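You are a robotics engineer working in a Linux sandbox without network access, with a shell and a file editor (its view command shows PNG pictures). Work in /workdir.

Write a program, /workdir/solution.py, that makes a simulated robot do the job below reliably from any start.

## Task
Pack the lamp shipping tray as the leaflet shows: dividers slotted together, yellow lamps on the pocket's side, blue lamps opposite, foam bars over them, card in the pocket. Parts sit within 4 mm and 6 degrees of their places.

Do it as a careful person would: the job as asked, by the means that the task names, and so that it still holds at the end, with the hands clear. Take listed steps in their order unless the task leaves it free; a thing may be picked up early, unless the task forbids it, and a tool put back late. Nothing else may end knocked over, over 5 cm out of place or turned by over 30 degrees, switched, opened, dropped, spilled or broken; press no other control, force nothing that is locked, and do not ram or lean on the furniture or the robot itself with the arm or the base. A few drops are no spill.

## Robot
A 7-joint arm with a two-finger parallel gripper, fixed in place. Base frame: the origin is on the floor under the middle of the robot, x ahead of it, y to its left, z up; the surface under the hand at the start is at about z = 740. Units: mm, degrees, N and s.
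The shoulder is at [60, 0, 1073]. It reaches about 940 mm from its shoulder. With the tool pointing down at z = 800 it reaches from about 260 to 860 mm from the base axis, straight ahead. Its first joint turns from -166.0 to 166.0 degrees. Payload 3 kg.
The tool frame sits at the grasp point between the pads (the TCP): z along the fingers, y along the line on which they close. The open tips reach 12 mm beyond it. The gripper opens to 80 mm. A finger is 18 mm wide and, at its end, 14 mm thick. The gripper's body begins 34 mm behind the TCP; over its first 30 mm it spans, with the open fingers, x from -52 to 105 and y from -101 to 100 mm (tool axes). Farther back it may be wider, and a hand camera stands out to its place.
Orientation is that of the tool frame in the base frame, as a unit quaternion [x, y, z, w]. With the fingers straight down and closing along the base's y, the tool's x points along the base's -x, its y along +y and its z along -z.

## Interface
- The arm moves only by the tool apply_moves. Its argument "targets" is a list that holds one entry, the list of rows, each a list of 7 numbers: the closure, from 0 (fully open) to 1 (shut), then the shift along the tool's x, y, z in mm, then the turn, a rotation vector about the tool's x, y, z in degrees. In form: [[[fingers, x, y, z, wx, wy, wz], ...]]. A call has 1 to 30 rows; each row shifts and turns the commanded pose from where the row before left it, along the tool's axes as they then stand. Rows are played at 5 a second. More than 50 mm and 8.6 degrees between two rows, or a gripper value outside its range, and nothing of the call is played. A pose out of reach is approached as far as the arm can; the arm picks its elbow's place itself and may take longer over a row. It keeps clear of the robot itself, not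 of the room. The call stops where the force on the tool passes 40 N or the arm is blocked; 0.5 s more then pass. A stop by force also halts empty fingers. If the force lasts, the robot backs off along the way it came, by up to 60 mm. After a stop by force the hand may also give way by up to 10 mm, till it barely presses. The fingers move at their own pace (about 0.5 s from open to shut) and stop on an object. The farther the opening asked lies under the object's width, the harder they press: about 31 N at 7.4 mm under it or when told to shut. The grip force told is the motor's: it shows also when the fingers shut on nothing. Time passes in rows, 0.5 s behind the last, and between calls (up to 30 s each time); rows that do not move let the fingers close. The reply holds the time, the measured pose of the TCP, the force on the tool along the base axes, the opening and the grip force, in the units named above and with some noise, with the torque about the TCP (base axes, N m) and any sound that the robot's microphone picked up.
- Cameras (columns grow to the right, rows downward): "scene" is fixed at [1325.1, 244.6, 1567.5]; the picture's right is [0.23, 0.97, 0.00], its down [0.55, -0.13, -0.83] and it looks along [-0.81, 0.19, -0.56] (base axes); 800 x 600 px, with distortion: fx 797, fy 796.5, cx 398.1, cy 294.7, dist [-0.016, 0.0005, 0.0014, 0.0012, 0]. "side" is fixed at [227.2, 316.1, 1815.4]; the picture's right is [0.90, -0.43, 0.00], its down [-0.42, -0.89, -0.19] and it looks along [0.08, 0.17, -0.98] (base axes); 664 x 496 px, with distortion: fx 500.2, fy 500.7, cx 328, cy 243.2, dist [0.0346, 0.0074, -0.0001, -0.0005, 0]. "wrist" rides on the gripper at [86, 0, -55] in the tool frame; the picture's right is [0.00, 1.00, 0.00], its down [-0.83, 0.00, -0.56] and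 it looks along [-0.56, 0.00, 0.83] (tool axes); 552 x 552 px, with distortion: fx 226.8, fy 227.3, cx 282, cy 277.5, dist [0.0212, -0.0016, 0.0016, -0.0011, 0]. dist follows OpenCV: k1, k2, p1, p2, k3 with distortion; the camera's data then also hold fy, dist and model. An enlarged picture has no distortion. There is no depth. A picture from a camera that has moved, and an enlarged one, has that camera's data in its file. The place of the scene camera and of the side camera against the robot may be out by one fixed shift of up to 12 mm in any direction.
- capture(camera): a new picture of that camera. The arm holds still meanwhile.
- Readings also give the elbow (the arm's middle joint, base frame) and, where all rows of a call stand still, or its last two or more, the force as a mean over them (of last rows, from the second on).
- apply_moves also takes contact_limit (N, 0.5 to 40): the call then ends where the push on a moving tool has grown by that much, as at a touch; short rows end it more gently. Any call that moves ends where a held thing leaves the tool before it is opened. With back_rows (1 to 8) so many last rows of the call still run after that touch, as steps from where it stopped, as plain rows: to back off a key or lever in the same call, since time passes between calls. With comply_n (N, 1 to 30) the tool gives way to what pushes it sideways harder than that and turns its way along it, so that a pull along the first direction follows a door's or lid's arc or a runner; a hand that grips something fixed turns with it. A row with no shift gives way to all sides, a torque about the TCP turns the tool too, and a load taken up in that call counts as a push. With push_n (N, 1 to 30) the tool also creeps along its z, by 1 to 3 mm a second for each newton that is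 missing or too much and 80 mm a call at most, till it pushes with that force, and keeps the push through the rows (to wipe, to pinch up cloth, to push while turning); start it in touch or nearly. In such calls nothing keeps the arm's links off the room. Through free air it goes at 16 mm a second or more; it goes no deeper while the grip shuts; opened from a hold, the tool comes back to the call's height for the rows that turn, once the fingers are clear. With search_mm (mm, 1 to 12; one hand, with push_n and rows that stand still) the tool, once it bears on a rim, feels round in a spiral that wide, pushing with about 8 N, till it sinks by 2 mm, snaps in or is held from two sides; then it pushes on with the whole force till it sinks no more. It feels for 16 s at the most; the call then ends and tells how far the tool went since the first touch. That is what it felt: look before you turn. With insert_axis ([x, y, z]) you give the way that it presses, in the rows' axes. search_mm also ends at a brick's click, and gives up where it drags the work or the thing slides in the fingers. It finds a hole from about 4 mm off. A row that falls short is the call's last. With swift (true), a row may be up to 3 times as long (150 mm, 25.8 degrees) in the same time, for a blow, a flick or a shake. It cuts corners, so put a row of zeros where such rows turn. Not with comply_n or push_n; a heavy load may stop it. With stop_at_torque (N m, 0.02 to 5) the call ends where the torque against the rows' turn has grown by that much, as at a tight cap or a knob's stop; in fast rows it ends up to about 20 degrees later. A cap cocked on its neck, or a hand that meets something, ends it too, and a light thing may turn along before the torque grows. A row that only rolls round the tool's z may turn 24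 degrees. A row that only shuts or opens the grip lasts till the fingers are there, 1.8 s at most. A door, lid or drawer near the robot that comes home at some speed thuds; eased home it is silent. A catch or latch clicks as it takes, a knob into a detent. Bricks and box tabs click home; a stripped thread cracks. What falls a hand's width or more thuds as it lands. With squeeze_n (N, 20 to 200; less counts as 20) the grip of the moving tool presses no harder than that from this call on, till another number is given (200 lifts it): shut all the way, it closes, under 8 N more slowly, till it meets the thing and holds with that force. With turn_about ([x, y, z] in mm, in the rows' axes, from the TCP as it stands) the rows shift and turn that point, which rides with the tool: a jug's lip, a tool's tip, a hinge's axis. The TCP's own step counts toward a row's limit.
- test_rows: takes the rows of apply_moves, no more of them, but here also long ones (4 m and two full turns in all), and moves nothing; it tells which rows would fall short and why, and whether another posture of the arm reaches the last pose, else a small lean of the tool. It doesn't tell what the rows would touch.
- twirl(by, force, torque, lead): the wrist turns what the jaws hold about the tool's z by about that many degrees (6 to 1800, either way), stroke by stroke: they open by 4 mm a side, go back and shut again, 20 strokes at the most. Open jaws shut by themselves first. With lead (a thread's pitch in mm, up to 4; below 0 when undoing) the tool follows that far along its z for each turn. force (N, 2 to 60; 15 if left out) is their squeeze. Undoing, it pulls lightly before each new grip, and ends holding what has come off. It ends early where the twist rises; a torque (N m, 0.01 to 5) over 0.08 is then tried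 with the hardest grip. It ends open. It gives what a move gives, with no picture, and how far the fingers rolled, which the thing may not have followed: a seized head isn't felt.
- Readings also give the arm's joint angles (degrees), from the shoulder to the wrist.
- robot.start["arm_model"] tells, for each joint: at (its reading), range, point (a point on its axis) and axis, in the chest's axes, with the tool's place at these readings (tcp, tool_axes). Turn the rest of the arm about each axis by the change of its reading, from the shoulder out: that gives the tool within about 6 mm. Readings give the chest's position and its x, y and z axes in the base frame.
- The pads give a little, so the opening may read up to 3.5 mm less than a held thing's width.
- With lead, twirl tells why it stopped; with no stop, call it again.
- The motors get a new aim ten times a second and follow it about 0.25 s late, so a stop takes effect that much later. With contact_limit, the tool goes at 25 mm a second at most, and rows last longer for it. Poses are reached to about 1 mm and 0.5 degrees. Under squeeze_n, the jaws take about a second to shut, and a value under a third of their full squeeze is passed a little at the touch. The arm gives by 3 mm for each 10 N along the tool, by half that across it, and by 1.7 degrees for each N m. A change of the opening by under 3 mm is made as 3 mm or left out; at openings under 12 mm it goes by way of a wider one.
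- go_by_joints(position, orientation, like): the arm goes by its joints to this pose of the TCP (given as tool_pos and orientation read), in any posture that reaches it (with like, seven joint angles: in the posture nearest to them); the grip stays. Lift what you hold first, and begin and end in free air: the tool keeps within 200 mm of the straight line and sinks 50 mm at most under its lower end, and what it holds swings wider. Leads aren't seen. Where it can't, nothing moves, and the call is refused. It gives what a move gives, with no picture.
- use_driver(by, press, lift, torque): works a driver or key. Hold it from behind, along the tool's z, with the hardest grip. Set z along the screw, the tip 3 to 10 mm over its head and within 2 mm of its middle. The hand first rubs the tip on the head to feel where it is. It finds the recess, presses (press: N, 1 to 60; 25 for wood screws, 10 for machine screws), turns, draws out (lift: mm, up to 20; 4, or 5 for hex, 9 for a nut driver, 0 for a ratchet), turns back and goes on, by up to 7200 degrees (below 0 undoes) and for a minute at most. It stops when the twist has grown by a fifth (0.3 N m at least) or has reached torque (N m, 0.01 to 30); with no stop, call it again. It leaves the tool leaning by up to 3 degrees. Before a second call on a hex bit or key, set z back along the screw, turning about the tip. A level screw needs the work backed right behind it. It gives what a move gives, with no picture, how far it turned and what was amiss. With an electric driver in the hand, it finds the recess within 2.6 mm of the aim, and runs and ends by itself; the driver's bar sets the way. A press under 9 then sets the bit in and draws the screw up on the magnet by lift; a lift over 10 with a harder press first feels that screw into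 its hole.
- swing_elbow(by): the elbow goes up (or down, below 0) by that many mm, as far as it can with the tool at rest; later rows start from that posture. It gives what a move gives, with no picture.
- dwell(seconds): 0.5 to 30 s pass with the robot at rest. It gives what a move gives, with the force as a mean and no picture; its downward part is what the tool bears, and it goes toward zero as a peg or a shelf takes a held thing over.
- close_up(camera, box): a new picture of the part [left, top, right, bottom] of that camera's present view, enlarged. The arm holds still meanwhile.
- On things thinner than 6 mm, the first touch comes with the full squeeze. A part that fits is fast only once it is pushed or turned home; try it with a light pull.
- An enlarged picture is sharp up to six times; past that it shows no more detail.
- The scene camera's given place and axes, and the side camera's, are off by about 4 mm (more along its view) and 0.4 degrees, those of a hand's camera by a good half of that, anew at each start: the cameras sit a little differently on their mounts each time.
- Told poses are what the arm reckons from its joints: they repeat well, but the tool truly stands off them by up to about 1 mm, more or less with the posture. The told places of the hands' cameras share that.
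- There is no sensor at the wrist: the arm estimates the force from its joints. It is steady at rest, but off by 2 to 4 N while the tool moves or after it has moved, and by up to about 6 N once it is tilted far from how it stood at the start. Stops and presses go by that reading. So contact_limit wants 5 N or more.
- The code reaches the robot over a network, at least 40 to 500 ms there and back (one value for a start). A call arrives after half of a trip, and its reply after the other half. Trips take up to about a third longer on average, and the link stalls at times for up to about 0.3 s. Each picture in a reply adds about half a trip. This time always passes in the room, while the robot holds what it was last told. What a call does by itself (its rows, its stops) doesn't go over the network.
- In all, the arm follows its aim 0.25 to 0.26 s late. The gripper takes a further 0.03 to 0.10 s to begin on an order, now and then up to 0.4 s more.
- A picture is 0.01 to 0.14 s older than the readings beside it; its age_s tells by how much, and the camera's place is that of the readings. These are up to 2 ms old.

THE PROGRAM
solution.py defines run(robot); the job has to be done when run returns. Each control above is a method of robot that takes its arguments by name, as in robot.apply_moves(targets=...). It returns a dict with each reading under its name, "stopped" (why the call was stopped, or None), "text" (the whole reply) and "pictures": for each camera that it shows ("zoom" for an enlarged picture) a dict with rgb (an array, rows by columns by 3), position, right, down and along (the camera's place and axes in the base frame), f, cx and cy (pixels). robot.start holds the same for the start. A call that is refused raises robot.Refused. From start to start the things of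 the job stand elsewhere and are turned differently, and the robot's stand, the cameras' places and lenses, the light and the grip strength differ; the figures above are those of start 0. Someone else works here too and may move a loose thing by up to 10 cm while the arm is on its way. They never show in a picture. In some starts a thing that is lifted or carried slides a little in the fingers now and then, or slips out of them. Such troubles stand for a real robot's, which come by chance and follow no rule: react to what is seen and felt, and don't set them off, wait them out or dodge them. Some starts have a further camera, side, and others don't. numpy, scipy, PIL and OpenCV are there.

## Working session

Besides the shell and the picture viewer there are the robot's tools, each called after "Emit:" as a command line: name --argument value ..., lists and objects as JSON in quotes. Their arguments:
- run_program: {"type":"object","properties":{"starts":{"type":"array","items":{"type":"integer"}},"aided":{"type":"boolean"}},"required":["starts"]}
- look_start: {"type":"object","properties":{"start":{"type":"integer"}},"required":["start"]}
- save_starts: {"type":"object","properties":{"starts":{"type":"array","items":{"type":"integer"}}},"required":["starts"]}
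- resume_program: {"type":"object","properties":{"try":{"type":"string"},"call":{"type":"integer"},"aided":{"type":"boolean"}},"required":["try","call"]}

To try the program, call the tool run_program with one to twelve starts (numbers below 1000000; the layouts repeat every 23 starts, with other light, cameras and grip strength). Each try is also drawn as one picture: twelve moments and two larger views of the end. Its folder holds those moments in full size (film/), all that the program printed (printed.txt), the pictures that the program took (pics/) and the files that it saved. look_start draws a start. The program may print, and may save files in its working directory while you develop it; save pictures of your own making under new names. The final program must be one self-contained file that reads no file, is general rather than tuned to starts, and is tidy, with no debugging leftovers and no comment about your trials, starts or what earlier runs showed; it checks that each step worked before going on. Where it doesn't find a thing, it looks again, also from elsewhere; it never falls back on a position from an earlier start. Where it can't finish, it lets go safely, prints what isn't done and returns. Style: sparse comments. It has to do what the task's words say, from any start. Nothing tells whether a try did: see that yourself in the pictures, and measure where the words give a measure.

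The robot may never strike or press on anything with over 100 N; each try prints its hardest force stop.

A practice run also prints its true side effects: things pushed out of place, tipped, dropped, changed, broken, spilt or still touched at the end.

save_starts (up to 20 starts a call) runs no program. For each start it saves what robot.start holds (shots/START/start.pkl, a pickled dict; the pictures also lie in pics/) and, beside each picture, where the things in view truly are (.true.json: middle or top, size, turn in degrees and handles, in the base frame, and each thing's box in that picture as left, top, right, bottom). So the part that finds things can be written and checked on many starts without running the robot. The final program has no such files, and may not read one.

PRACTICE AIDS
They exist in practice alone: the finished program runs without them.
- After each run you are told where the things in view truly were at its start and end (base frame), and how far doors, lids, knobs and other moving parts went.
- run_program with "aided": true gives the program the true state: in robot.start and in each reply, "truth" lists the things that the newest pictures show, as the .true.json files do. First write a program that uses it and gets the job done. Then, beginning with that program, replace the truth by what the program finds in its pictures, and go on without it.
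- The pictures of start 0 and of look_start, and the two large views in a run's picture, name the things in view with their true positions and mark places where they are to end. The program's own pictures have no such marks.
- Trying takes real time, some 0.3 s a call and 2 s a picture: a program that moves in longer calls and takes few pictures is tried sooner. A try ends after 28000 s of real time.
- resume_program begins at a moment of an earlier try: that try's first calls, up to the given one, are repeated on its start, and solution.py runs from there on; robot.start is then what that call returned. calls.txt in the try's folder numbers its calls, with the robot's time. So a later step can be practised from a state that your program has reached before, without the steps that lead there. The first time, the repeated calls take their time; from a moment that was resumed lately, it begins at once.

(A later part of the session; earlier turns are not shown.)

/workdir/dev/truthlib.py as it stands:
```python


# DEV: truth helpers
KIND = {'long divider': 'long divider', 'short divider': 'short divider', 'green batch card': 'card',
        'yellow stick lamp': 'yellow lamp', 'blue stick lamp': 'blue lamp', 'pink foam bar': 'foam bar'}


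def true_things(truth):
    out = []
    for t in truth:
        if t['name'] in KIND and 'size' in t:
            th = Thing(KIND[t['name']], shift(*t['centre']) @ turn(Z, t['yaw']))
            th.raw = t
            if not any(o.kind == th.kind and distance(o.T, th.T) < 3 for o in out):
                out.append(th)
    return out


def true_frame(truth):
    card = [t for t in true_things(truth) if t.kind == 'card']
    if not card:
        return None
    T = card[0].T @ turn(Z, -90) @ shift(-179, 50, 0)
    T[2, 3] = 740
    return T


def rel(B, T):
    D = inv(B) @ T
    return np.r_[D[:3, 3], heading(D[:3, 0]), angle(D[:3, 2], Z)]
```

```bash
cd /workdir && ls && ls src dev bak && wc -l src/* && cat dev/mk.sh && diff -r src bak/src_ctx11 | head -500
```

```text
bak
dev
pics
runs
shots
solution.py
src
start0
v
bak:
final_ctx11.py
final_ctx9a.py
final_ctx9b.py
solution_dev_ctx8.py
src_ctx10a
src_ctx11
src_ctx6
src_ctx8a
src_ctx9a
src_ctx9b

dev:
aided_job.py
b1.py
b2.py
b3.py
b4.py
b5.py
b6.py
base.py
c1.py
c2.py
c3.py
cal1.py
cal2.py
col.py
d1.py
d2.py
d3.py
drop.py
dsum.sh
e1.py
e2.py
e3.py
e4.py
ed.py
ex1.py
ex2.py
f1.py
f2.py
f3.py
f4.py
f5.py
fit0.py
fix0.npy
g1.py
g10.py
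g11.py
g12.py
g2.py
g3.py
g4.py
g5.py
g6.py
g7.py
g8.py
g9.py
lampeval.py
lay.py
lay2.py
leaf.py
lib.py
m1.py
m2.py
m3.py
m4.py
m5.py
m6.py
m7.py
m8.py
m9.py
mc.py
mc2.py
meas.py
mk.sh
mk_aided.sh
mkdrop.sh
mont.py
off.py
only1.py
p1.py
p2.py
p3.py
p4.py
p5.py
p6.py
plantest.py
q1.py
q10.py
q11.py
q2.py
q3.py
q4.py
q5.py
q6.py
q7.py
q8.py
q9.py
r1.py
r2.py
r3.py
r4.py
r5.py
r6.py
r7.py
replay.py
sag.py
sl1.py
sl2.py
spy.py
stockeval.py
sum.sh
t1.py
t2.py
topple.py
tr.py
truthlib.py
tsum.sh
util.py

src:
a_base.py
b_arm.py
c_plan.py
d_cam.py
e_fit.py
f_find.py
g_job.py
  140 src/a_base.py
  122 src/b_arm.py
  537 src/c_plan.py
  186 src/d_cam.py
  318 src/e_fit.py
  252 src/f_find.py
  489 src/g_job.py
 2044 total
cd /workdir
if [ "$1" = final ]; then cat src/*.py | grep -v '#D$' > solution.py; else cat src/*.py dev/truthlib.py dev/spy.py $2 > solution.py; fi
python3 -c "import ast;ast.parse(open('/workdir/solution.py').read())"; wc -l solution.py
diff -r src/c_plan.py bak/src_ctx11/c_plan.py
113,117d112
<     def without(self, things):
<         rest = copy.copy(self)
<         rest.things = [t for t in self.things if t not in things]
<         return rest
< 
206,210d200
<     def fits(self, plan):
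<         """Whether there is room at the target for a part that may still be somewhat askew in the fingers."""
<         points = self.points[self.points[:, 2] > self.bench.top + 1]
<         return not plan.hold.askew or gap(points, plan.target, own_box(plan.thing.kind)[None], 30) > 25
< 
222c212
<     """The tool's pose in a part's frame and the openings for it.
---
>     """The tool's pose in a part's frame and the openings for it. Short: how much sooner the tips may touch down."""
224,227c214
<     Short: how much sooner the tips may touch down. Skew: how the part turns as the fingers close on it.
<     """
< 
<     def __init__(self, G, width, spare, cost, final=True, shut=0., short=0., slides=False, skew=np.eye(4)):
---
>     def __init__(self, G, width, spare, cost, final=True, shut=0., short=0., slides=False):
230,232c217
<         self.skew, self.askew = skew, skew[2, 2] < 1
<         self.approach = width + 2 * spare
<         self.release = self.approach if self.askew else width + (4 if shut else 7)
---
>         self.approach, self.release = width + 2 * spare, width + (4 if shut else 7)
283,303d267
< @functools.cache
< def catches():
<     """Far-reaching holds on a lying lamp. The fingers may close askew, which turns it about into line with them."""
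<     leans, found = np.outer((1, -1), (45, 60, 70, 80, 100, 110, 120, 135)).ravel(), []
<     for z, lean, shallow, degrees in itertools.product((-46, -12, 15, 40), leans, (3, 10), range(-45, 46, 15)):
<         G = shift(-shallow * np.sign(lean), 0, z) @ fingers_down(0, lean)
<         skew, width = shift(z=z) @ turn(X, degrees) @ shift(z=-z), 32 if z > -30 else 24
<         spares = (s for s in (6, 12, 18) if gap(SKINS[LAMPS[0]], skew @ G, hand_boxes(width + 2 * s)) > 3)
<         if spare := next(spares, 0):
<             found.append(Hold(G, width, spare, 85 + abs(degrees) + shallow, False, skew=skew))
<     return found
< 
< 
< def rolls(thing):
<     return thing.kind in LAMPS and abs(thing.T[2, 2]) < .25
< 
< 
< def all_grips(thing):
<     return HOLDS[thing.kind] + (catches() if rolls(thing) else pinches(thing))
< 
< 
307,309c271,273
<     if rolls(thing):
<         ways = [((0, 0, z), heading(T[:3, 2]) + a, 32 * (a % 180 == 90))
<                 for z in (15, -10, 38) for a in range(0, 360, 30) if z == 15 or a % 180 != 90]
---
>     if kind in LAMPS and abs(T[2, 2]) < .25:
>         ways = [((0, 0, z), heading(T[:3, 2]) + a, width)
>                 for z, width in ((15, 32), (0, 12), (28, 12)) for a in (90, 270)]
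320,322c284
<     for (p, azimuth, width), lean in itertools.product(ways, (0, 14, -14, 30, -30, 44, -44)):
<         if kind in LAMPS and width and lean:  # it would roll out from under an edge that lies along it
<             continue
---
>     for (p, azimuth, width), lean in itertools.product(ways, (0, 14, -14, 30, -30)):
376,378c338
<     cost, source = cheapest(room, [T @ hold.skew for T in twins(thing.kind, thing.T)], hold, hold.approach, near)
<     if hold.askew and cost < np.inf and gap(room.points, raised(source, 4), .9 * own_box(thing.kind)[None]) < 0:
<         cost = np.inf
---
>     cost, source = cheapest(room, twins(thing.kind, thing.T), hold, hold.approach, near)
409c369
< def free_spots(bench, thing, lying, avoid=()):
---
> def free_spots(bench, thing, lying, avoid=None):
427c387,389
<     inside = [(bench.tray, TRAY_OUTER), (bench.rack, RACK_HALF), *avoid]
---
>     inside = [(bench.tray, TRAY_OUTER), (bench.rack, RACK_HALF)]
>     if avoid:
>         inside.append((shift(*avoid.T[:3, 3]), max(SIZE[thing.kind]) / 2 + 150))
439,440c401,402
< def plan_regrasp(bench, thing, near, avoid=()):
<     """A move to a free spot from which the part can then be packed. Zones to avoid: their frames and half sizes."""
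---
> def plan_regrasp(bench, thing, near, avoid=None):
>     """A move to a free spot from which the part can then be packed, well away from a thing to avoid."""
442c404
<     for hold in all_grips(thing):
---
>     for hold in HOLDS[thing.kind] + pinches(thing):
449c411
<         steady = [pick for pick in picks if lying or (pick.hold.G[2, 3] > -30 and not pick.hold.askew)]
---
>         steady = [pick for pick in picks if lying or pick.hold.G[2, 3] > -30]
452c414
<             if np.isfinite(plan.cost) and room.fits(plan):
---
>             if np.isfinite(plan.cost):
466,467c428,429
<     """A move that takes another part out of the hand's way, where that helps or nothing else can."""
<     gaps = {other: gap(other.points(), thing.T, own_box(thing.kind)[None], 320)
---
>     """A move that takes a neighbouring part out of the hand's way, where that helps or nothing else can."""
>     gaps = {other: gap(other.points(), thing.T, own_box(thing.kind)[None], 120)
469,485c431,437
< 
<     def within(radius):
<         return [other for other in sorted(gaps, key=gaps.get) if gaps[other] < radius]
< 
<     def clear(others, radius):
<         zone = (shift(*thing.T[:3, 3]), max(SIZE[thing.kind]) / 2 + radius + 30)
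<         return next(filter(None, (plan_regrasp(bench, other, near, [zone]) for other in others)), Plan())
< 
<     for radius in (120, 320):
<         others = within(radius)
<         cleared = bench.without(others)
<         if plan := others and (plan_packing(Room(cleared, thing), thing, near) or plan_regrasp(cleared, thing, near)):
<             grasp, width = plan.source @ plan.hold.G, plan.hold.approach
<             blocking = [other for other in others
<                         if np.isinf(Room(bench.without(set(others) - {other}), thing).price(grasp, width))]
<             return clear(blocking or others, radius)
<     return Plan() if plan_slide(bench, thing, near) else clear(within(120), 120)
---
>     neighbours = [other for other in sorted(gaps, key=gaps.get) if gaps[other] < 120]
>     cleared = copy.copy(bench)
>     cleared.things = [t for t in bench.things if t not in neighbours]
>     if neighbours and (plan_packing(Room(cleared, thing), thing, near) or plan_regrasp(cleared, thing, near)
>                        or not plan_slide(bench, thing, near)):
>         return next(filter(None, (plan_regrasp(bench, other, near, thing) for other in neighbours)), Plan())
>     return Plan()
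499c451
<         for hold in (hold for hold in holds if hold.width or turn_between(start, target) < 1):
---
>         for hold in holds:
525,526c477
<         there = Thing(kind, plan.target)
<         return any(plan_pick(room, there, hold, near).cost < 170 for hold in all_grips(there))
---
>         return any(plan_pick(room, Thing(kind, plan.target), hold, near).cost < 100 for hold in HOLDS[kind])
diff -r src/g_job.py bak/src_ctx11/g_job.py
272c272
<             plan.source = nearest_twin(thing.kind, thing.T, plan.source @ inv(hold.skew)) @ hold.skew
---
>             plan.source = nearest_twin(thing.kind, thing.T, plan.source)
291c291
<         return least < self.arm.width < hold.width / hold.skew[2, 2] ** 2 + 2.5 and self.arm.squeeze > 5
---
>         return least < self.arm.width < hold.width + 2.5 and self.arm.squeeze > 5
322c322
<         if kind not in LAMPS or plan.hold.askew:
---
>         if kind not in LAMPS:
421c421
<         dbg(kind, 'packs' if plan.final else 'STAGE' + ' SLIDE' * plan.hold.slides, 'cost %.0f' % plan.cost, 'G', plan.hold.G[:3, 3], rotvec((plan.hold.G @ FINGERS_DOWN)[:3, :3]).round(), 'skew', rotvec(plan.hold.skew[:3, :3])[0].round(), 'open', plan.hold.approach, 'from', rel(self.bench.T, plan.source).round(), 'to', rel(self.bench.T, plan.target).round(), calls())  #D
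---
>         dbg(kind, 'packs' if plan.final else 'STAGE' + ' SLIDE' * plan.hold.slides, 'cost %.0f' % plan.cost, 'G', plan.hold.G[:3, 3], rotvec((plan.hold.G @ FINGERS_DOWN)[:3, :3]).round(), 'from', rel(self.bench.T, plan.source).round(), 'to', rel(self.bench.T, plan.target).round(), calls())  #D
```

```bash
cd /workdir && sh dev/mk.sh final && sed -n 1,420p solution.py
```

```text
2017 solution.py
"""Packs the lamp shipping tray in the leaflet's order. Units: mm, degrees, N."""
import collections
import copy
import functools
import itertools

import cv2
import numpy as np
from scipy.ndimage import binary_opening, gaussian_filter1d
from scipy.optimize import least_squares
from scipy.spatial import cKDTree
from scipy.spatial.transform import Rotation

X, Y, Z = np.eye(3)

# Length, thickness and height of each part as it sits in the tray.
SIZE = {'long divider': (227, 4, 50), 'short divider': (143, 4, 50),
        'blue lamp': (32, 32, 114), 'yellow lamp': (32, 32, 114),
        'foam bar': (212, 47, 18), 'card': (60, 2, 75)}
LAMPS = ('blue lamp', 'yellow lamp')
DIVIDERS = ('long divider', 'short divider')
PLATES = (*DIVIDERS, 'card')

# The tray's frame: origin on the bench under its middle, x along it, the pocket towards -y.
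RIM = 70
TRAY_OUTER, TRAY_INNER = (118.5, 76.5), (107.8, 65.8)
RACK_HALF, STAND_HALF = (58, 118), (84.5, 70)
GROOVES = (-54, 0, 54)
CELLS = (-81, -27, 27, 81)
PLACES = {'long divider': [(0, 0, 59)],
          'short divider': [(x, 0, 59) for x in GROOVES],
          'blue lamp': [(x, 33, 63) for x in CELLS],
          'yellow lamp': [(x, -33, 63) for x in CELLS],
          'foam bar': [(0, 33, 93), (0, -33, 93)],
          'card': [(-55, -78.4, 62.5)]}
# Heights over a part's place: from where it is felt down, below which it has entered, from where it may drop in.
ENTRY = {'long divider': 60, 'short divider': 60, 'blue lamp': 38, 'yellow lamp': 38, 'foam bar': 46, 'card': 52}
ENTERED = {'long divider': 31, 'short divider': 31, 'blue lamp': 12, 'yellow lamp': 12, 'foam bar': 36, 'card': 24}
DROP = {'foam bar': 20, 'card': 20}


class Trouble(Exception):
    """A step did not work; the job looks again and retries."""


class Lost(Trouble):
    """A search of the whole bench did not turn up the next part."""


class Blocked(Trouble):
    """Something unseen held up the hand, so the same grasp is not worth another try."""


# ---------------------------------------------------------------- geometry

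def pose(p=(0, 0, 0), R=np.eye(3)):
    T = np.eye(4)
    T[:3, :3], T[:3, 3] = R, p
    return T


def shift(x=0., y=0., z=0.):
    return pose((x, y, z))


def turn(axis, degrees=1.):
    return pose(R=Rotation.from_rotvec(np.multiply(axis, degrees), degrees=True).as_matrix())


def inv(T):
    return pose(-T[:3, :3].T @ T[:3, 3], T[:3, :3].T)


def put(T, points):
    return np.asarray(points, float) @ T[:3, :3].T + T[:3, 3]


def unit(v):
    return v / np.maximum(np.linalg.norm(v, axis=-1, keepdims=True), 1e-9)


def dot(u, v):
    return np.sum(u * v, axis=-1)


def wrap(degrees):
    return (degrees + 180) % 360 - 180


def raised(T, dz):
    return shift(z=dz) @ T


def moved(T, by):
    return shift(*by) @ T


def distance(A, B):
    return float(np.linalg.norm(A[:3, 3] - B[:3, 3]))


def angle(u, v):
    return float(np.degrees(np.arccos(np.clip(u @ v, -1, 1))))


def swung(T, u, v):
    """T turned about its own origin by the least turn that takes u to v."""
    return pose(T[:3, 3], turn(unit(np.cross(u, v)), angle(u, v))[:3, :3] @ T[:3, :3])


def heading(v):
    return float(np.degrees(np.arctan2(v[1], v[0])))


def rotvec(R):
    return Rotation.from_matrix(R).as_rotvec(degrees=True)


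def turn_between(A, B):
    return float(np.degrees(np.arccos(np.clip((np.sum(A[:3, :3] * B[:3, :3]) - 1) / 2, -1, 1))))


def lattice(*axes):
    return np.array(list(itertools.product(*axes)), float)


def span(a, b, step):
    return np.linspace(a, b, max(2, int(np.ceil(abs(b - a) / step)) + 1))


def corners(size):
    return lattice(*[(-s / 2, s / 2) for s in size])


FINGERS_DOWN = turn(X, 180)


def fingers_down(azimuth, lean=0.):
    """The tool with its x towards the azimuth, then leant about the closing line."""
    return turn(Z, azimuth) @ FINGERS_DOWN @ turn(Y, lean)


# ---------------------------------------------------------------- the arm

SHOULDER = np.array([60., 0., 1073.])
UPPER_ARM, FOREARM, WRIST_OFFSET, WRIST_TO_TCP = 326.6, 392.8, 88., 207.
FOREARM_BEND = np.radians(12.13)
REACH = 715.
ROLLS = np.radians(np.arange(-200., 111., 2.))


def posture(T):
    """The elbow-up posture for a tool pose, or None if it is out of reach."""
    x, y, z, p = T[:3].T
    out = np.sin(ROLLS)[:, None] * y - np.cos(ROLLS)[:, None] * x
    wrist = p - WRIST_TO_TCP * z - WRIST_OFFSET * out
    d = wrist - SHOULDER
    stretch = np.linalg.norm(d, axis=1)
    s = np.minimum(stretch, UPPER_ARM + FOREARM)
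    pitch = np.arccos(d[:, 2] / stretch) + FOREARM_BEND + np.arccos(
        np.clip((s * s + FOREARM ** 2 - UPPER_ARM ** 2) / (2 * s * FOREARM), -1, 1))
    ahead = unit(d * [1, 1, 0])
    forearm = np.sin(pitch)[:, None] * ahead + np.cos(pitch)[:, None] * Z
    hinge = np.cross(out, z)
    skew = abs(dot(hinge, forearm))
    side = np.cross(Z, ahead)
    twist = np.degrees(np.arctan2(dot(np.cross(side, hinge), forearm), dot(hinge, side)))
    bend = np.degrees(np.arctan2(np.cross(hinge, forearm) @ z, forearm @ z))
    bent = (skew < .03) & (abs(twist) < 140) & (bend > 5) & (bend < 170)
    straight = (skew < .14) & (abs(twist) < 40) & (abs(bend) < 24)  # a small swing of the elbow does the rest
    able = (bent | straight) & (stretch > 250) & (stretch < REACH) & (d[:, 0] > -400)
    if not able.any():
        return None
    k = np.argmin(np.where(able, abs(twist) + 200 * skew, np.inf))
    return dict(twist=twist[k], bend=bend[k], roll=np.degrees(ROLLS[k]), stretch=stretch[k],
                wrist=wrist[k], forearm=forearm[k])


def lean_and_azimuth(T):
    z = T[:3, 2]
    lean = unit(np.cross(-Z, z)) * angle(-Z, z)
    return lean, heading((turn(-lean) @ T)[:3, 0])


def blend(A, B, step=45., swing=8., ease=False):
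    """Poses from A to B in a straight line, turning the way that the last joint allows."""
    (lean_a, az_a), (lean_b, az_b) = lean_and_azimuth(A), lean_and_azimuth(B)
    sweep = wrap(az_b - az_a)
    if abs(sweep) > 15:
        rest_a, rest_b = (heading(T[:3, 3] - SHOULDER) + 225 for T in (A, B))
        sweep = wrap(az_b - rest_b) - wrap(az_a - rest_a) + wrap(rest_b - rest_a)
    n = int(max(1, np.ceil(distance(A, B) / step),
                np.ceil(np.hypot(sweep, np.linalg.norm(lean_b - lean_a)) / swing)))
    weights = np.r_[.25, .6, np.ones(n - 1), .6, .25] if ease and n > 1 else np.ones(n)
    return [shift(*(A[:3, 3] + t * (B[:3, 3] - A[:3, 3])))
            @ turn(lean_a + t * (lean_b - lean_a)) @ fingers_down(az_a + t * sweep)
            for t in np.cumsum(weights) / weights.sum()]


class Arm:
    def __init__(self, robot):
        self.robot = robot
        self.closure = 0.
        self.read(robot.start)

    def read(self, reply):
        self.T = pose(reply['tool_pos'], Rotation.from_quat(reply['orientation']).as_matrix())
        self.width, self.squeeze = reply['grip_width'], reply['grip_force']
        self.joints = reply['joint angles']
        self.force = np.array(reply['wrist_force'])
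        return reply['stopped']

    def command(self, control, **arguments):
        """Runs one of the robot's controls; returns why it was stopped or refused, or None."""
        try:
            return self.read(control(**arguments))
        except self.robot.Refused as refusal:
            return str(refusal)

    def follow(self, poses, **options):
        """Goes through the poses; returns why it stopped early, or None."""
        steps = [inv(A) @ B for A, B in zip([self.T] + poses, poses)]
        rows = [[self.closure, *S[:3, 3].tolist(), *rotvec(S[:3, :3]).tolist()] for S in steps]
        for k in range(0, len(rows), 30):
            stopped = self.command(self.robot.apply_moves, targets=[rows[k:k + 30]], **options)
            goal = poses[k:k + 30][-1]
            if stopped or distance(self.T, goal) > 15 or turn_between(self.T, goal) > 6:
                return stopped or 'the arm fell short'
        return None

    def move(self, goal, step=45., **options):
        return self.follow(blend(self.T, goal, step), **options)

    def feel(self, goal, limit=8., step=4.):
        """A slow move that ends at a touch; tells whether it touched."""
        return self.move(goal, step, contact_limit=limit) is not None

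    def settle(self, goal, within=.4):
        for _ in range(3):
            if distance(self.T, goal) < within and turn_between(self.T, goal) < .7 * within:
                break
            if self.move(goal):
                break

    def grip(self, width):
        self.closure = float(np.clip(1 - width / 80, 0, 1))
        if 'force' in (self.follow([self.T] * 2) or ''):  # such a stop halts the fingers too
            self.follow([self.T] * 2)

    def lift_elbow(self):
        if abs(self.joints[2]) > 30 and abs(self.joints[1]) > 12:
            self.command(self.robot.swing_elbow, by=200)

    @property
    def wound(self):
        return abs(self.joints[2]) > 80 or abs(self.joints[4]) > 110

    def unwind(self, T):
        """Goes to a pose in free air, in the arm's plain posture."""
        plain = [heading(T[:3, 3] - SHOULDER), 0, 0, 120, 0, 60, -45]
        self.command(self.robot.go_by_joints, position=T[:3, 3].tolist(), like=plain,
                     orientation=Rotation.from_matrix(T[:3, :3]).as_quat().tolist())


# ---------------------------------------------------------------- room for the hand

def box_points(low, high, step=6.):
    grid = lattice(*[span(a, b, step) for a, b in zip(low, high)])
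    return grid[(np.isclose(grid, low) | np.isclose(grid, high)).any(axis=1)]


def ring(radius, z, n=16):
    a = np.arange(n) * 2 * np.pi / n
    return np.stack([radius * np.cos(a), radius * np.sin(a), np.full(n, z)], axis=1)


def skin(kind):
    if kind in LAMPS:
        return np.vstack([ring(16, z) for z in span(-57, 46, 8)] + [ring(13, 52), ring(6, 57)])
    half = np.array(SIZE[kind]) / 2
    return box_points(-half, half)


SKINS = {kind: skin(kind) for kind in SIZE}
TRAY_SKIN = np.vstack([box_points((-118.5, y0, 4), (118.5, y1, RIM))
                       for y0, y1 in ((-76.5, -65.8), (65.8, 76.5))]
                      + [box_points((x0, -66, 4), (x1, 66, RIM))
                         for x0, x1 in ((-118.5, -107.8), (107.8, 118.5))]
                      + [box_points((-92, -86, 20), (-18, -77, 63))]
                      + [box_points((x - 18, y - 14, 0), (x + 18, y + 14, 16))
                         for x in (-115, 115) for y in (-76, 76)])
CUBE = lattice((0, 1), (0, 1), (0, 1))
WRIST_BOX = np.array([[[-50.] * 3, [50.] * 3]])
ROBOT_STAND = box_points((-200, -120, 690), (165, 220, 745), 20)


def hand_boxes(width):
    """Five boxes round the gripper's body and the camera, then the fingers from their tips up."""
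    boxes = [((-22, -101, -64), (22, 101, -34)), ((-32, -101, -126), (32, 101, -54)),
             ((-52, -20, -92), (0, 20, -41)), ((0, -18, -110), (114, 18, -44)),
             ((-50, -50, -262), (50, 50, -126))]
    h = width / 2
    for x, thick, z0, z1 in ((9, 14, -7, 12), (10, 19, -16, -7), (11, 26, -34, -16)):
        boxes += [((-x, h, z0), (x, h + thick, z1)), ((-x, -h - thick, z0), (x, -h, z1))]
    return np.array(boxes, float)


def box_corners(boxes):
    return (boxes[:, :1] + CUBE * np.diff(boxes, axis=1)).reshape(-1, 3)


def own_box(kind):
    return np.array([[-.5], [.5]]) * SIZE[kind]


def gap(points, T, boxes, far=16.):
    """The least distance from the points to the boxes at pose T; below 0 inside them."""
    low, high = boxes.min(axis=(0, 1)) - far, boxes.max(axis=(0, 1)) + far
    bounds = put(T, low + CUBE * (high - low))
    for k in (2, 0, 1):
        points = points[(points[:, k] > bounds[:, k].min()) & (points[:, k] < bounds[:, k].max())]
    q = put(inv(T), points)
    q = q[((q > low) & (q < high)).all(axis=1), None]
    d = np.maximum(boxes[:, 0] - q, q - boxes[:, 1])
    inside = np.minimum(d.max(axis=2), 0)
    return float((np.linalg.norm(np.maximum(d, 0), axis=2) + inside).min(initial=far))


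class Thing:
    def __init__(self, kind, T, views=()):
        self.kind, self.T, self.views = kind, T, list(views)

    @property
    def tilt(self):
        return angle(self.T[:3, 2], Z)

    def points(self):
        return put(self.T, SKINS[self.kind])


class Bench:
    """What is known of the bench. Its frame lies under the tray, with -y towards the robot."""

    def __init__(self, T):
        self.T = self.tray = T
        self.things = []
        self.stand = self.rack = None
        self.sheets, self.fixtures, self.clutter = [], [], np.zeros((0, 3))
        self.failed_grasps = []
        self.front = -500

    @property
    def top(self):
        return self.T[2, 3]

    def places(self, kind):
        yaw = 90 if kind == 'short divider' else 0
        return [self.tray @ shift(*p) @ turn(Z, yaw) for p in PLACES[kind]]

    def sits(self, thing, place):
        off = put(inv(place), thing.T[:3, 3])
        if thing.kind == 'card':
            off[1] /= 2  # it leans in the pocket, and its top edge is what shows
        along = angle(thing.T[:3, 0], place[:3, 0]) if thing.kind not in LAMPS else 0
        return np.linalg.norm(off) < 3.5 and thing.tilt < 5 and min(along, 180 - along) < 5

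    def vacant(self, kind):
        return [place for place in self.places(kind)
                if not any(t.kind == kind and self.sits(t, place) for t in self.things)]

    def loose(self, kind):
        return [t for t in self.things
                if t.kind == kind and not any(self.sits(t, place) for place in self.places(kind))]

    def without(self, things):
        rest = copy.copy(self)
        rest.things = [t for t in self.things if t not in things]
        return rest

    def over_tray(self, thing):
        return (abs(put(inv(self.tray), thing.points())[:, :2]) < TRAY_INNER).all(axis=1).any()

    def solids(self, but=None):
        return [*self.fixtures, put(self.tray, TRAY_SKIN), *(t.points() for t in self.things if t is not but)]

    def obstacles(self, but=None):
        edge = put(self.T, lattice(span(-600, 700, 8), [self.front], (0, -15, -30)))
        return np.vstack([*self.solids(but), *self.sheets, self.clutter, edge, ROBOT_STAND])

    def above_top(self, points):
        """How far the points keep from the bench top, over it or in front of it."""
        q = put(inv(self.T), points)
        return float(np.maximum(q[:, 2], self.front - q[:, 1]).min())


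class Room:
    """Judges poses of the hand against everything but the thing that it is to take."""

    def __init__(self, bench, thing=None):
        self.bench, self.points, self.prices = bench, bench.obstacles(thing), {}

    def gap(self, T, boxes):
        return min(gap(self.points, T, group) for group in (boxes[:5], boxes[5:]))

    def clearance(self, T, width):
        boxes = hand_boxes(width)
        body, tips = (self.bench.above_top(put(T, box_corners(part))) for part in (boxes[:5], boxes[5:7]))
        return min(self.gap(T, boxes), tips + 8, body) if min(body, tips) > 0 else -1

    def wrist_room(self, q):
        links = [q['wrist'] - back * q['forearm'] for back in (0, 90)]
        return min(min(gap(self.points, shift(*p), WRIST_BOX) for p in links), self.bench.above_top(links) - 65)

    def price(self, T, width):
        """What speaks against a pose of the hand; infinite if it cannot be taken."""
        key = (T.tobytes(), width)
        if key not in self.prices:
            self.prices[key] = self.assess(T, width)
        return self.prices[key]
```

```bash
cd /workdir && sed -n 420,800p solution.py
```

```text
    def assess(self, T, width):
        if ((q := posture(T)) is None or (room := self.clearance(T, width)) < 1.5
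                or (room := min(room, self.wrist_room(q))) < 1.5 or posture(raised(T, 110)) is None):
            return np.inf
        failures = sum(distance(T, F) < 10 and np.allclose(T[:3, :3], F[:3, :3], atol=.15)
                       for F in self.bench.failed_grasps)
        strain = (max(0, q['stretch'] - 690, (430 - q['stretch']) / 4) + .3 * max(0, abs(q['roll'] + 45) - 115)
                  + .2 * max(0, abs(q['twist']) - 70) + 2 * max(0, 7 - q['bend']))
        return 50 * failures + .4 * max(0, 12 - room) ** 2 + strain if failures < 2 else np.inf

    def route(self, start, goal, width, load=None):
        """Poses that lead up, across and down again, or None."""
        def lowest(T):
            points = put(T, box_corners(hand_boxes(width)))
            if load:
                points = np.vstack([points, put(T @ inv(load[1]), corners(SIZE[load[0]]))])
            return points[:, 2].min()

        def free(poses):
            last = None
            for T in poses:
                q, room = posture(T), self.gap(T, hand_boxes(width))
                if load:
                    room = min(room, gap(self.points, T @ inv(load[1]), own_box(load[0])[None]))
                if room < 8 or q is None or self.wrist_room(q) < 0:
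                    return False
                if last and max(abs(q[joint] - last[joint]) for joint in ('roll', 'twist')) > 35:
                    return False
                last = q
            return True

        hubs = [put(self.bench.T, (x, y, 0)) for x, y in ((0, -170), (-200, -100), (200, -170))]
        detours = [None, *itertools.product(hubs, (.5, 0, 1))]
        for extra, detour in itertools.product((0, 50, 110, 170), detours):
            height = self.bench.top + CRUISE + extra
            stops = [raised(T, max(0, height - lowest(T))) for T in (start, goal)]
            if detour:
                direct = [stops[0], *blend(*stops)]
                middle = direct[round(detour[1] * (len(direct) - 1))].copy()
                middle[:2, 3] = detour[0][:2]
                stops.insert(1, middle)
            if free(T for P, Q in zip(stops, stops[1:]) for T in blend(P, Q, 25)):
                stops = [start, *stops, goal]
                return [T for P, Q in zip(stops, stops[1:]) if not np.allclose(P, Q, atol=.01)
                        for T in blend(P, Q, ease=True)]
        return None

    def fits(self, plan):
        """Whether there is room at the target for a part that may still be somewhat askew in the fingers."""
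        points = self.points[self.points[:, 2] > self.bench.top + 1]
        return not plan.hold.askew or gap(points, plan.target, own_box(plan.thing.kind)[None], 30) > 25

    def carries(self, plan):
        G = plan.hold.G
        return self.route(plan.source @ G, plan.above @ G, plan.hold.width, (plan.thing.kind, G)) is not None


# ---------------------------------------------------------------- ways to hold the parts

CRUISE = 145


class Hold:
    """The tool's pose in a part's frame and the openings for it.

    Short: how much sooner the tips may touch down. Skew: how the part turns as the fingers close on it.
    """

    def __init__(self, G, width, spare, cost, final=True, shut=0., short=0., slides=False, skew=np.eye(4)):
        self.G, self.width, self.cost, self.final = G, width, cost, final
        self.shut, self.short, self.slides = shut, short, slides
        self.skew, self.askew = skew, skew[2, 2] < 1
        self.approach = width + 2 * spare
        self.release = self.approach if self.askew else width + (4 if shut else 7)


def grips(kind):
    _, thick, height = SIZE[kind]
    found = []
    if kind in LAMPS:
        leans = (0, 12, 22, 32, 37, -15, -30, *np.outer((1, -1), (42, 55, 68, 80, 90, 110, 130, 150)).ravel(), 180)
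        for lean, (z, dislike), spare, shallow in itertools.product(
                leans, ((32, 0), (38, 18), (5, 12), (-12, 24), (-43, 40)), (12, 6, 3.5), (0, 6)):
            G = shift(-shallow * np.sign(lean), 0, z) @ fingers_down(0, lean)
            if gap(SKINS[kind], G, hand_boxes(0)[:5]) > 4 and (not shallow or (50 < abs(lean) < 140 and spare < 12)):
                cost = .6 * min(abs(lean), 60) + 12 - spare + dislike + 2 * shallow
                found.append(Hold(G, thick if z > -30 else 24, spare, cost, abs(lean) < 45 and z > 30))
    elif kind == 'foam bar':
        for x, lean in itertools.product((0, 54, -54), (0, 12, -12, 24, -24, 36, -36, 45, -45)):
            grip = shift(x, 0, height / 2 - 3 + max(0, abs(lean) - 12) / 8)
            cost = .3 * abs(x) + .6 * abs(lean)
            found.append(Hold(grip @ fingers_down(0, lean), thick, 7, cost, abs(lean) < 30, shut=29))
            found += [Hold(grip @ shift(y=y) @ fingers_down(90, lean), 20, 6, cost + 2 * abs(y), False, shut=9)
                      for y in ((0, 7, -7) if abs(lean) < 20 else (0,))]
    else:
        offsets = {'long divider': (0, 27, 40, 68, 81), 'short divider': (19, 30, 44, 52),
                   'card': (0, 10, 19)}[kind]
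        for x, side, lean in itertools.product(offsets, (1, -1), (0, 12, 24, -12, 36, -24, -36)):
            G = shift(side * x, 0, height / 2 - 3) @ fingers_down(0, lean)
            found.append(Hold(G, thick, 8, (.8 if kind in DIVIDERS else .3) * x + .6 * abs(lean)))
    return found


HOLDS = {kind: sorted(grips(kind), key=lambda hold: hold.cost) for kind in SIZE}


def lies_flat(thing):
    return thing.kind in PLATES and abs(thing.T[2, 1]) > .8


def pinches(thing):
    """Holds across the height of a divider that lies about flat, with the fingertips down on the bench."""
    if thing.kind == 'card' or not lies_flat(thing):
        return []
    slope = np.degrees(np.arcsin(thing.T[2, 2]))
    roll = slope - np.clip(.72 * slope, -6, 6)
    sin, cos = abs(np.sin(np.radians(roll))), np.cos(np.radians(roll))
    end, width, found = SIZE[thing.kind][0] / 2 - 5, 50 * cos + 4 * sin, []
    for x, half, spare in itertools.product(span(-end, end, 4.5), (0, 180), (7, 4)):
        G = shift(x) @ turn(X, roll) @ shift(y=7.5 - 25 * sin) @ turn(X, 90) @ turn(Z, half)
        found.append(Hold(G, width, spare, (x / 22) ** 2 + 7 - spare, False, width - 8, 7 + 40 * sin))
    return found


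@functools.cache
def catches():
    """Far-reaching holds on a lying lamp. The fingers may close askew, which turns it about into line with them."""
    leans, found = np.outer((1, -1), (45, 60, 70, 80, 100, 110, 120, 135)).ravel(), []
    for z, lean, shallow, degrees in itertools.product((-46, -12, 15, 40), leans, (3, 10), range(-45, 46, 15)):
        G = shift(-shallow * np.sign(lean), 0, z) @ fingers_down(0, lean)
        skew, width = shift(z=z) @ turn(X, degrees) @ shift(z=-z), 32 if z > -30 else 24
        spares = (s for s in (6, 12, 18) if gap(SKINS[LAMPS[0]], skew @ G, hand_boxes(width + 2 * s)) > 3)
        if spare := next(spares, 0):
            found.append(Hold(G, width, spare, 85 + abs(degrees) + shallow, False, skew=skew))
    return found


def rolls(thing):
    return thing.kind in LAMPS and abs(thing.T[2, 2]) < .25


def all_grips(thing):
    return HOLDS[thing.kind] + (catches() if rolls(thing) else pinches(thing))


def presses(thing):
    """Holds in which the fingertips bear from above on a lying part, to slide it. Wide apart, they also turn it."""
    kind, T = thing.kind, thing.T
    if rolls(thing):
        ways = [((0, 0, z), heading(T[:3, 2]) + a, 32 * (a % 180 == 90))
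                for z in (15, -10, 38) for a in range(0, 360, 30) if z == 15 or a % 180 != 90]
    elif kind == 'foam bar' and T[2, 2] > .95:
        ways = [(p, heading(T[:3, 0]) + a, 0) for p in lattice(GROOVES, (0, 12, -12), [0]) for a in (90, 270)]
    elif kind in PLATES and abs(T[2, 1]) > .95:
        ways = []
        for a in range(0, 360, 45):
            across = min(np.divide(SIZE[kind][::2], abs(put(turn(Z, a), Y)[:2]) + 1e-6))
            ways += [((0, 0, 0), heading(T[:3, 0]) + a, width) for width in (min(60, across - 22), 12)]
    else:
        return []
    found = []
    for (p, azimuth, width), lean in itertools.product(ways, (0, 14, -14, 30, -30, 44, -44)):
        if kind in LAMPS and width and lean:  # it would roll out from under an edge that lies along it
            continue
        tips = shift(*put(T, p) + min(SIZE[kind]) / 2 * Z) @ fingers_down(azimuth, lean)
        G = inv(T) @ tips @ shift(9 * np.sign(lean), 0, -12)
        found.append(Hold(G, width, 0, 5 * abs(lean) + (60 - width) / 2, False, slides=True))
    return sorted(found, key=lambda hold: hold.cost)


def twins(kind, T):
    """The poses in which a part looks the same as at T."""
    return [T @ turn(Z, a) for a in range(0, 360, 15 if kind in LAMPS else 180)]


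def nearest_twin(kind, T, like):
    if kind in LAMPS:
        return pose(T[:3, 3], swung(like, like[:3, 2], T[:3, 2])[:3, :3])
    return max(twins(kind, T), key=lambda twin: twin[:3, 0] @ like[:3, 0])


def apart(kind, A, B):
    """How far a part's corners move between two poses."""
    points = corners(SIZE[kind])
    return float(np.linalg.norm(put(nearest_twin(kind, A, B), points) - put(B, points), axis=1).max())


def cheapest(room, poses, hold, width, near):
    """The best of the part's poses and its price. The fingers never point up, nor the camera down."""
    tools = [raised(T @ hold.G, hold.short) for T in poses]
    effort = [turn_between(near, T) / 40 + 25 * abs(T[2, 1]) if T[2, 2] < .15 and T[2, 0] > -.75 else np.inf
              for T in tools]
    best = (np.inf, None)
    for k in np.argsort(effort):
        if effort[k] < best[0]:
            price = effort[k] + room.price(tools[k], width)
            if price < best[0]:
                best = (price, poses[k])
    return best


class Plan:
    """A part, how to hold it, and the poses in which it is taken and put down."""

    def __init__(self, cost=np.inf, thing=None, hold=None, source=None, target=None, final=False):
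        self.cost, self.thing, self.hold, self.final = cost, thing, hold, final
        self.source, self.target = source, target

    def __bool__(self):
        return self.thing is not None

    @property
    def above(self):
        return raised(self.target, 85 if self.thing.kind in LAMPS else 62)


def plan_pick(room, thing, hold, near):
    cost, source = cheapest(room, [T @ hold.skew for T in twins(thing.kind, thing.T)], hold, hold.approach, near)
    if hold.askew and cost < np.inf and gap(room.points, raised(source, 4), .9 * own_box(thing.kind)[None]) < 0:
        cost = np.inf
    return Plan(hold.cost + cost, thing, hold, source)


def plan_put(room, pick, targets, final):
    thing, hold = pick.thing, pick.hold
    targets = [T for target in targets for T in twins(thing.kind, target)]
    cost, target = cheapest(room, targets, hold, hold.release, pick.source @ hold.G)
    return Plan(pick.cost + cost, thing, hold, pick.source, target, final)


def plan_packing(room, thing, near, under=np.inf):
    """The best way to bring a part straight into a vacant place."""
    best = Plan(under)
    targets = [raised(T, DROP.get(thing.kind, 0)) for T in room.bench.vacant(thing.kind)]
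    for hold in HOLDS[thing.kind]:
        if hold.final and hold.cost < best.cost:
            pick = plan_pick(room, thing, hold, near)
            if pick.cost < best.cost:
                best = min(best, plan_put(room, pick, targets, True), key=lambda plan: plan.cost)
    return best


def thinned(poses):
    kept = []
    for T in poses:
        if all(distance(T, K) > 45 or not np.allclose(T[:3, :3], K[:3, :3]) for K in kept):
            kept.append(T)
            yield T


def free_spots(bench, thing, lying, avoid=()):
    """Where a part can be put down, nearest first. A lying plate juts over the front edge."""
    _, thick, height = SIZE[thing.kind]
    grid = functools.partial(lattice, np.arange(-520, 521, 20))
    if lying and thing.kind in PLATES:
        spots = [shift(x, bench.front + 16, thick / 2) @ turn(Z, yaw) @ turn(X, 90)
                 for x, yaw in grid(np.outer((1, -1), (12, 25, 45, 70, 90)).ravel()[:-1])]
    elif lying:
        spots = [shift(x, y, thick / 2) @ turn(Z, yaw) @ turn(Y, 90)
                 for x, y, yaw in grid(np.arange(bench.front + 75, 140, 30), range(0, 360, 45))]
    else:
        margin, turns = (65, (0,)) if thing.kind in LAMPS else (15, (0, 90))
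        spots = [shift(x, y, height / 2) @ turn(Z, yaw)
                 for x, y, yaw in grid(np.arange(bench.front + margin, 140, 20), turns)]
        spots = [T for T in spots if put(T, corners(SIZE[thing.kind]))[:, 1].min() > bench.front + 8]
    others = bench.obstacles(thing)
    others = others[others[:, 2] > bench.top + 1]
    spots = sorted((bench.T @ T for T in spots), key=lambda T: distance(T, thing.T))
    inside = [(bench.tray, TRAY_OUTER), (bench.rack, RACK_HALF), *avoid]
    free = (T for T in spots if gap(others, T, own_box(thing.kind)[None]) > 12
            and not any(all(abs(put(inv(F), T[:3, 3])[:2]) < half) for F, half in inside))
    return itertools.islice(thinned(free), 120)


def packing_cost(room, kind, spot, near):
    """What it would cost to pack a part from another spot."""
    plan = plan_packing(room, Thing(kind, spot), near, 135)
    return plan.cost if plan else np.inf


def plan_regrasp(bench, thing, near, avoid=()):
    """A move to a free spot from which the part can then be packed. Zones to avoid: their frames and half sizes."""
    room, picks = Room(bench, thing), {}
    for hold in all_grips(thing):
        pick = plan_pick(room, thing, hold, near)
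        if pick.cost < picks.get(hold.G.tobytes(), Plan()).cost:
            picks[hold.G.tobytes()] = pick
    picks = sorted(picks.values(), key=lambda pick: pick.cost)[:16]

    def plans(lying):
        steady = [pick for pick in picks if lying or (pick.hold.G[2, 3] > -30 and not pick.hold.askew)]
        for spot in free_spots(bench, thing, lying, avoid) if steady else ():
            plan = min((plan_put(room, pick, [spot], False) for pick in steady), key=lambda plan: plan.cost)
            if np.isfinite(plan.cost) and room.fits(plan):
                plan.cost += packing_cost(room, thing.kind, spot, near) + distance(spot, thing.T) / 30
                if np.isfinite(plan.cost):
                    yield plan

    for lying in {'foam bar': [False], 'card': [True]}.get(thing.kind, [False, True]):
        found = plans(lying)
        while batch := sorted(itertools.islice(found, 8), key=lambda plan: plan.cost):
            if plan := next(filter(room.carries, batch), None):
                return plan
    return Plan()


def plan_clearing(bench, thing, near):
    """A move that takes another part out of the hand's way, where that helps or nothing else can."""
    gaps = {other: gap(other.points(), thing.T, own_box(thing.kind)[None], 320)
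            for kind in PLACES for other in bench.loose(kind) if other is not thing}

    def within(radius):
        return [other for other in sorted(gaps, key=gaps.get) if gaps[other] < radius]

    def clear(others, radius):
        zone = (shift(*thing.T[:3, 3]), max(SIZE[thing.kind]) / 2 + radius + 30)
        return next(filter(None, (plan_regrasp(bench, other, near, [zone]) for other in others)), Plan())

    for radius in (120, 320):
        others = within(radius)
        cleared = bench.without(others)
        if plan := others and (plan_packing(Room(cleared, thing), thing, near) or plan_regrasp(cleared, thing, near)):
            grasp, width = plan.source @ plan.hold.G, plan.hold.approach
            blocking = [other for other in others
                        if np.isinf(Room(bench.without(set(others) - {other}), thing).price(grasp, width))]
            return clear(blocking or others, radius)
    return Plan() if plan_slide(bench, thing, near) else clear(within(120), 120)


def plan_slide(bench, thing, near):
    """A slide under the fingertips to where the part can be taken, or else into the open."""
    kind, start, room = thing.kind, thing.T, Room(bench, thing)
    holds = [hold for hold in presses(thing) if np.isfinite(room.price(raised(start @ hold.G, 1), hold.width))]
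    others = room.points[room.points[:, 2] > thing.points()[:, 2].min() + 3]

    def openness(T):
        return gap(others, T, own_box(kind)[None], 70)

    def way_to(target):
        least, best = min(8, openness(start) - 2.5), Plan()
        for hold in (hold for hold in holds if hold.width or turn_between(start, target) < 1):
            way = [raised(T, 1) for T in blend(start @ hold.G, target @ hold.G, 12)]
            cost = hold.cost + len(way) / 2 + turn_between(start, target) * (.25 if hold.width > 12 else 1)
            if cost < best.cost and all(openness(T @ inv(hold.G)) > least for T in way):
                cost += max(room.price(T, hold.width) for T in way)
                if cost < best.cost:
                    best = Plan(cost, thing, hold, start, target)
        return best

    def at_edge():
        for spot in free_spots(bench, thing, True) if kind in PLATES else ():
            if packing_cost(room, kind, spot, near) < 110:
                same_side = max(twins(kind, spot), key=lambda T: T[2, 1] * start[2, 1])
                yield raised(same_side, start[2, 3] - spot[2, 3])

    def around():
        """A lamp would roll away sideways, so it is only drawn along itself or turned on the spot."""
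        headings = (0, 180, 8, 172, -8, 188) if kind in LAMPS else range(0, 360, 15)
        spots = [moved(start, d * put(turn(Z, heading(start[:3, 2]) + a), X))
                 for d in range(40, 260, 30) for a in headings]
        if kind in LAMPS:
            pivot = shift(*put(start, 15 * Z))
            spots += [pivot @ turn(Z, a) @ inv(pivot) @ start for a in np.outer((20, 35, 50, 70, 90), (1, -1)).ravel()]
        return [T for T in spots if put(inv(bench.T), T[:3, 3])[1] > bench.front + 60]

    def takeable(plan):
        there = Thing(kind, plan.target)
        return any(plan_pick(room, there, hold, near).cost < 170 for hold in all_grips(there))

    if not holds:
        return Plan()
    if found := list(itertools.islice(filter(None, map(way_to, at_edge())), 8)):
        return min(found, key=lambda plan: plan.cost)
    if kind in LAMPS:
        plans = sorted(filter(None, map(way_to, around())), key=lambda plan: plan.cost)
        if plan := next(filter(takeable, plans), None):
            return plan
    spots = [T for T in around() if openness(T) > min(60, openness(start) + 10)]
    return next(filter(None, map(way_to, sorted(spots, key=lambda T: distance(T, start) / 20 - openness(T)))), Plan())
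```

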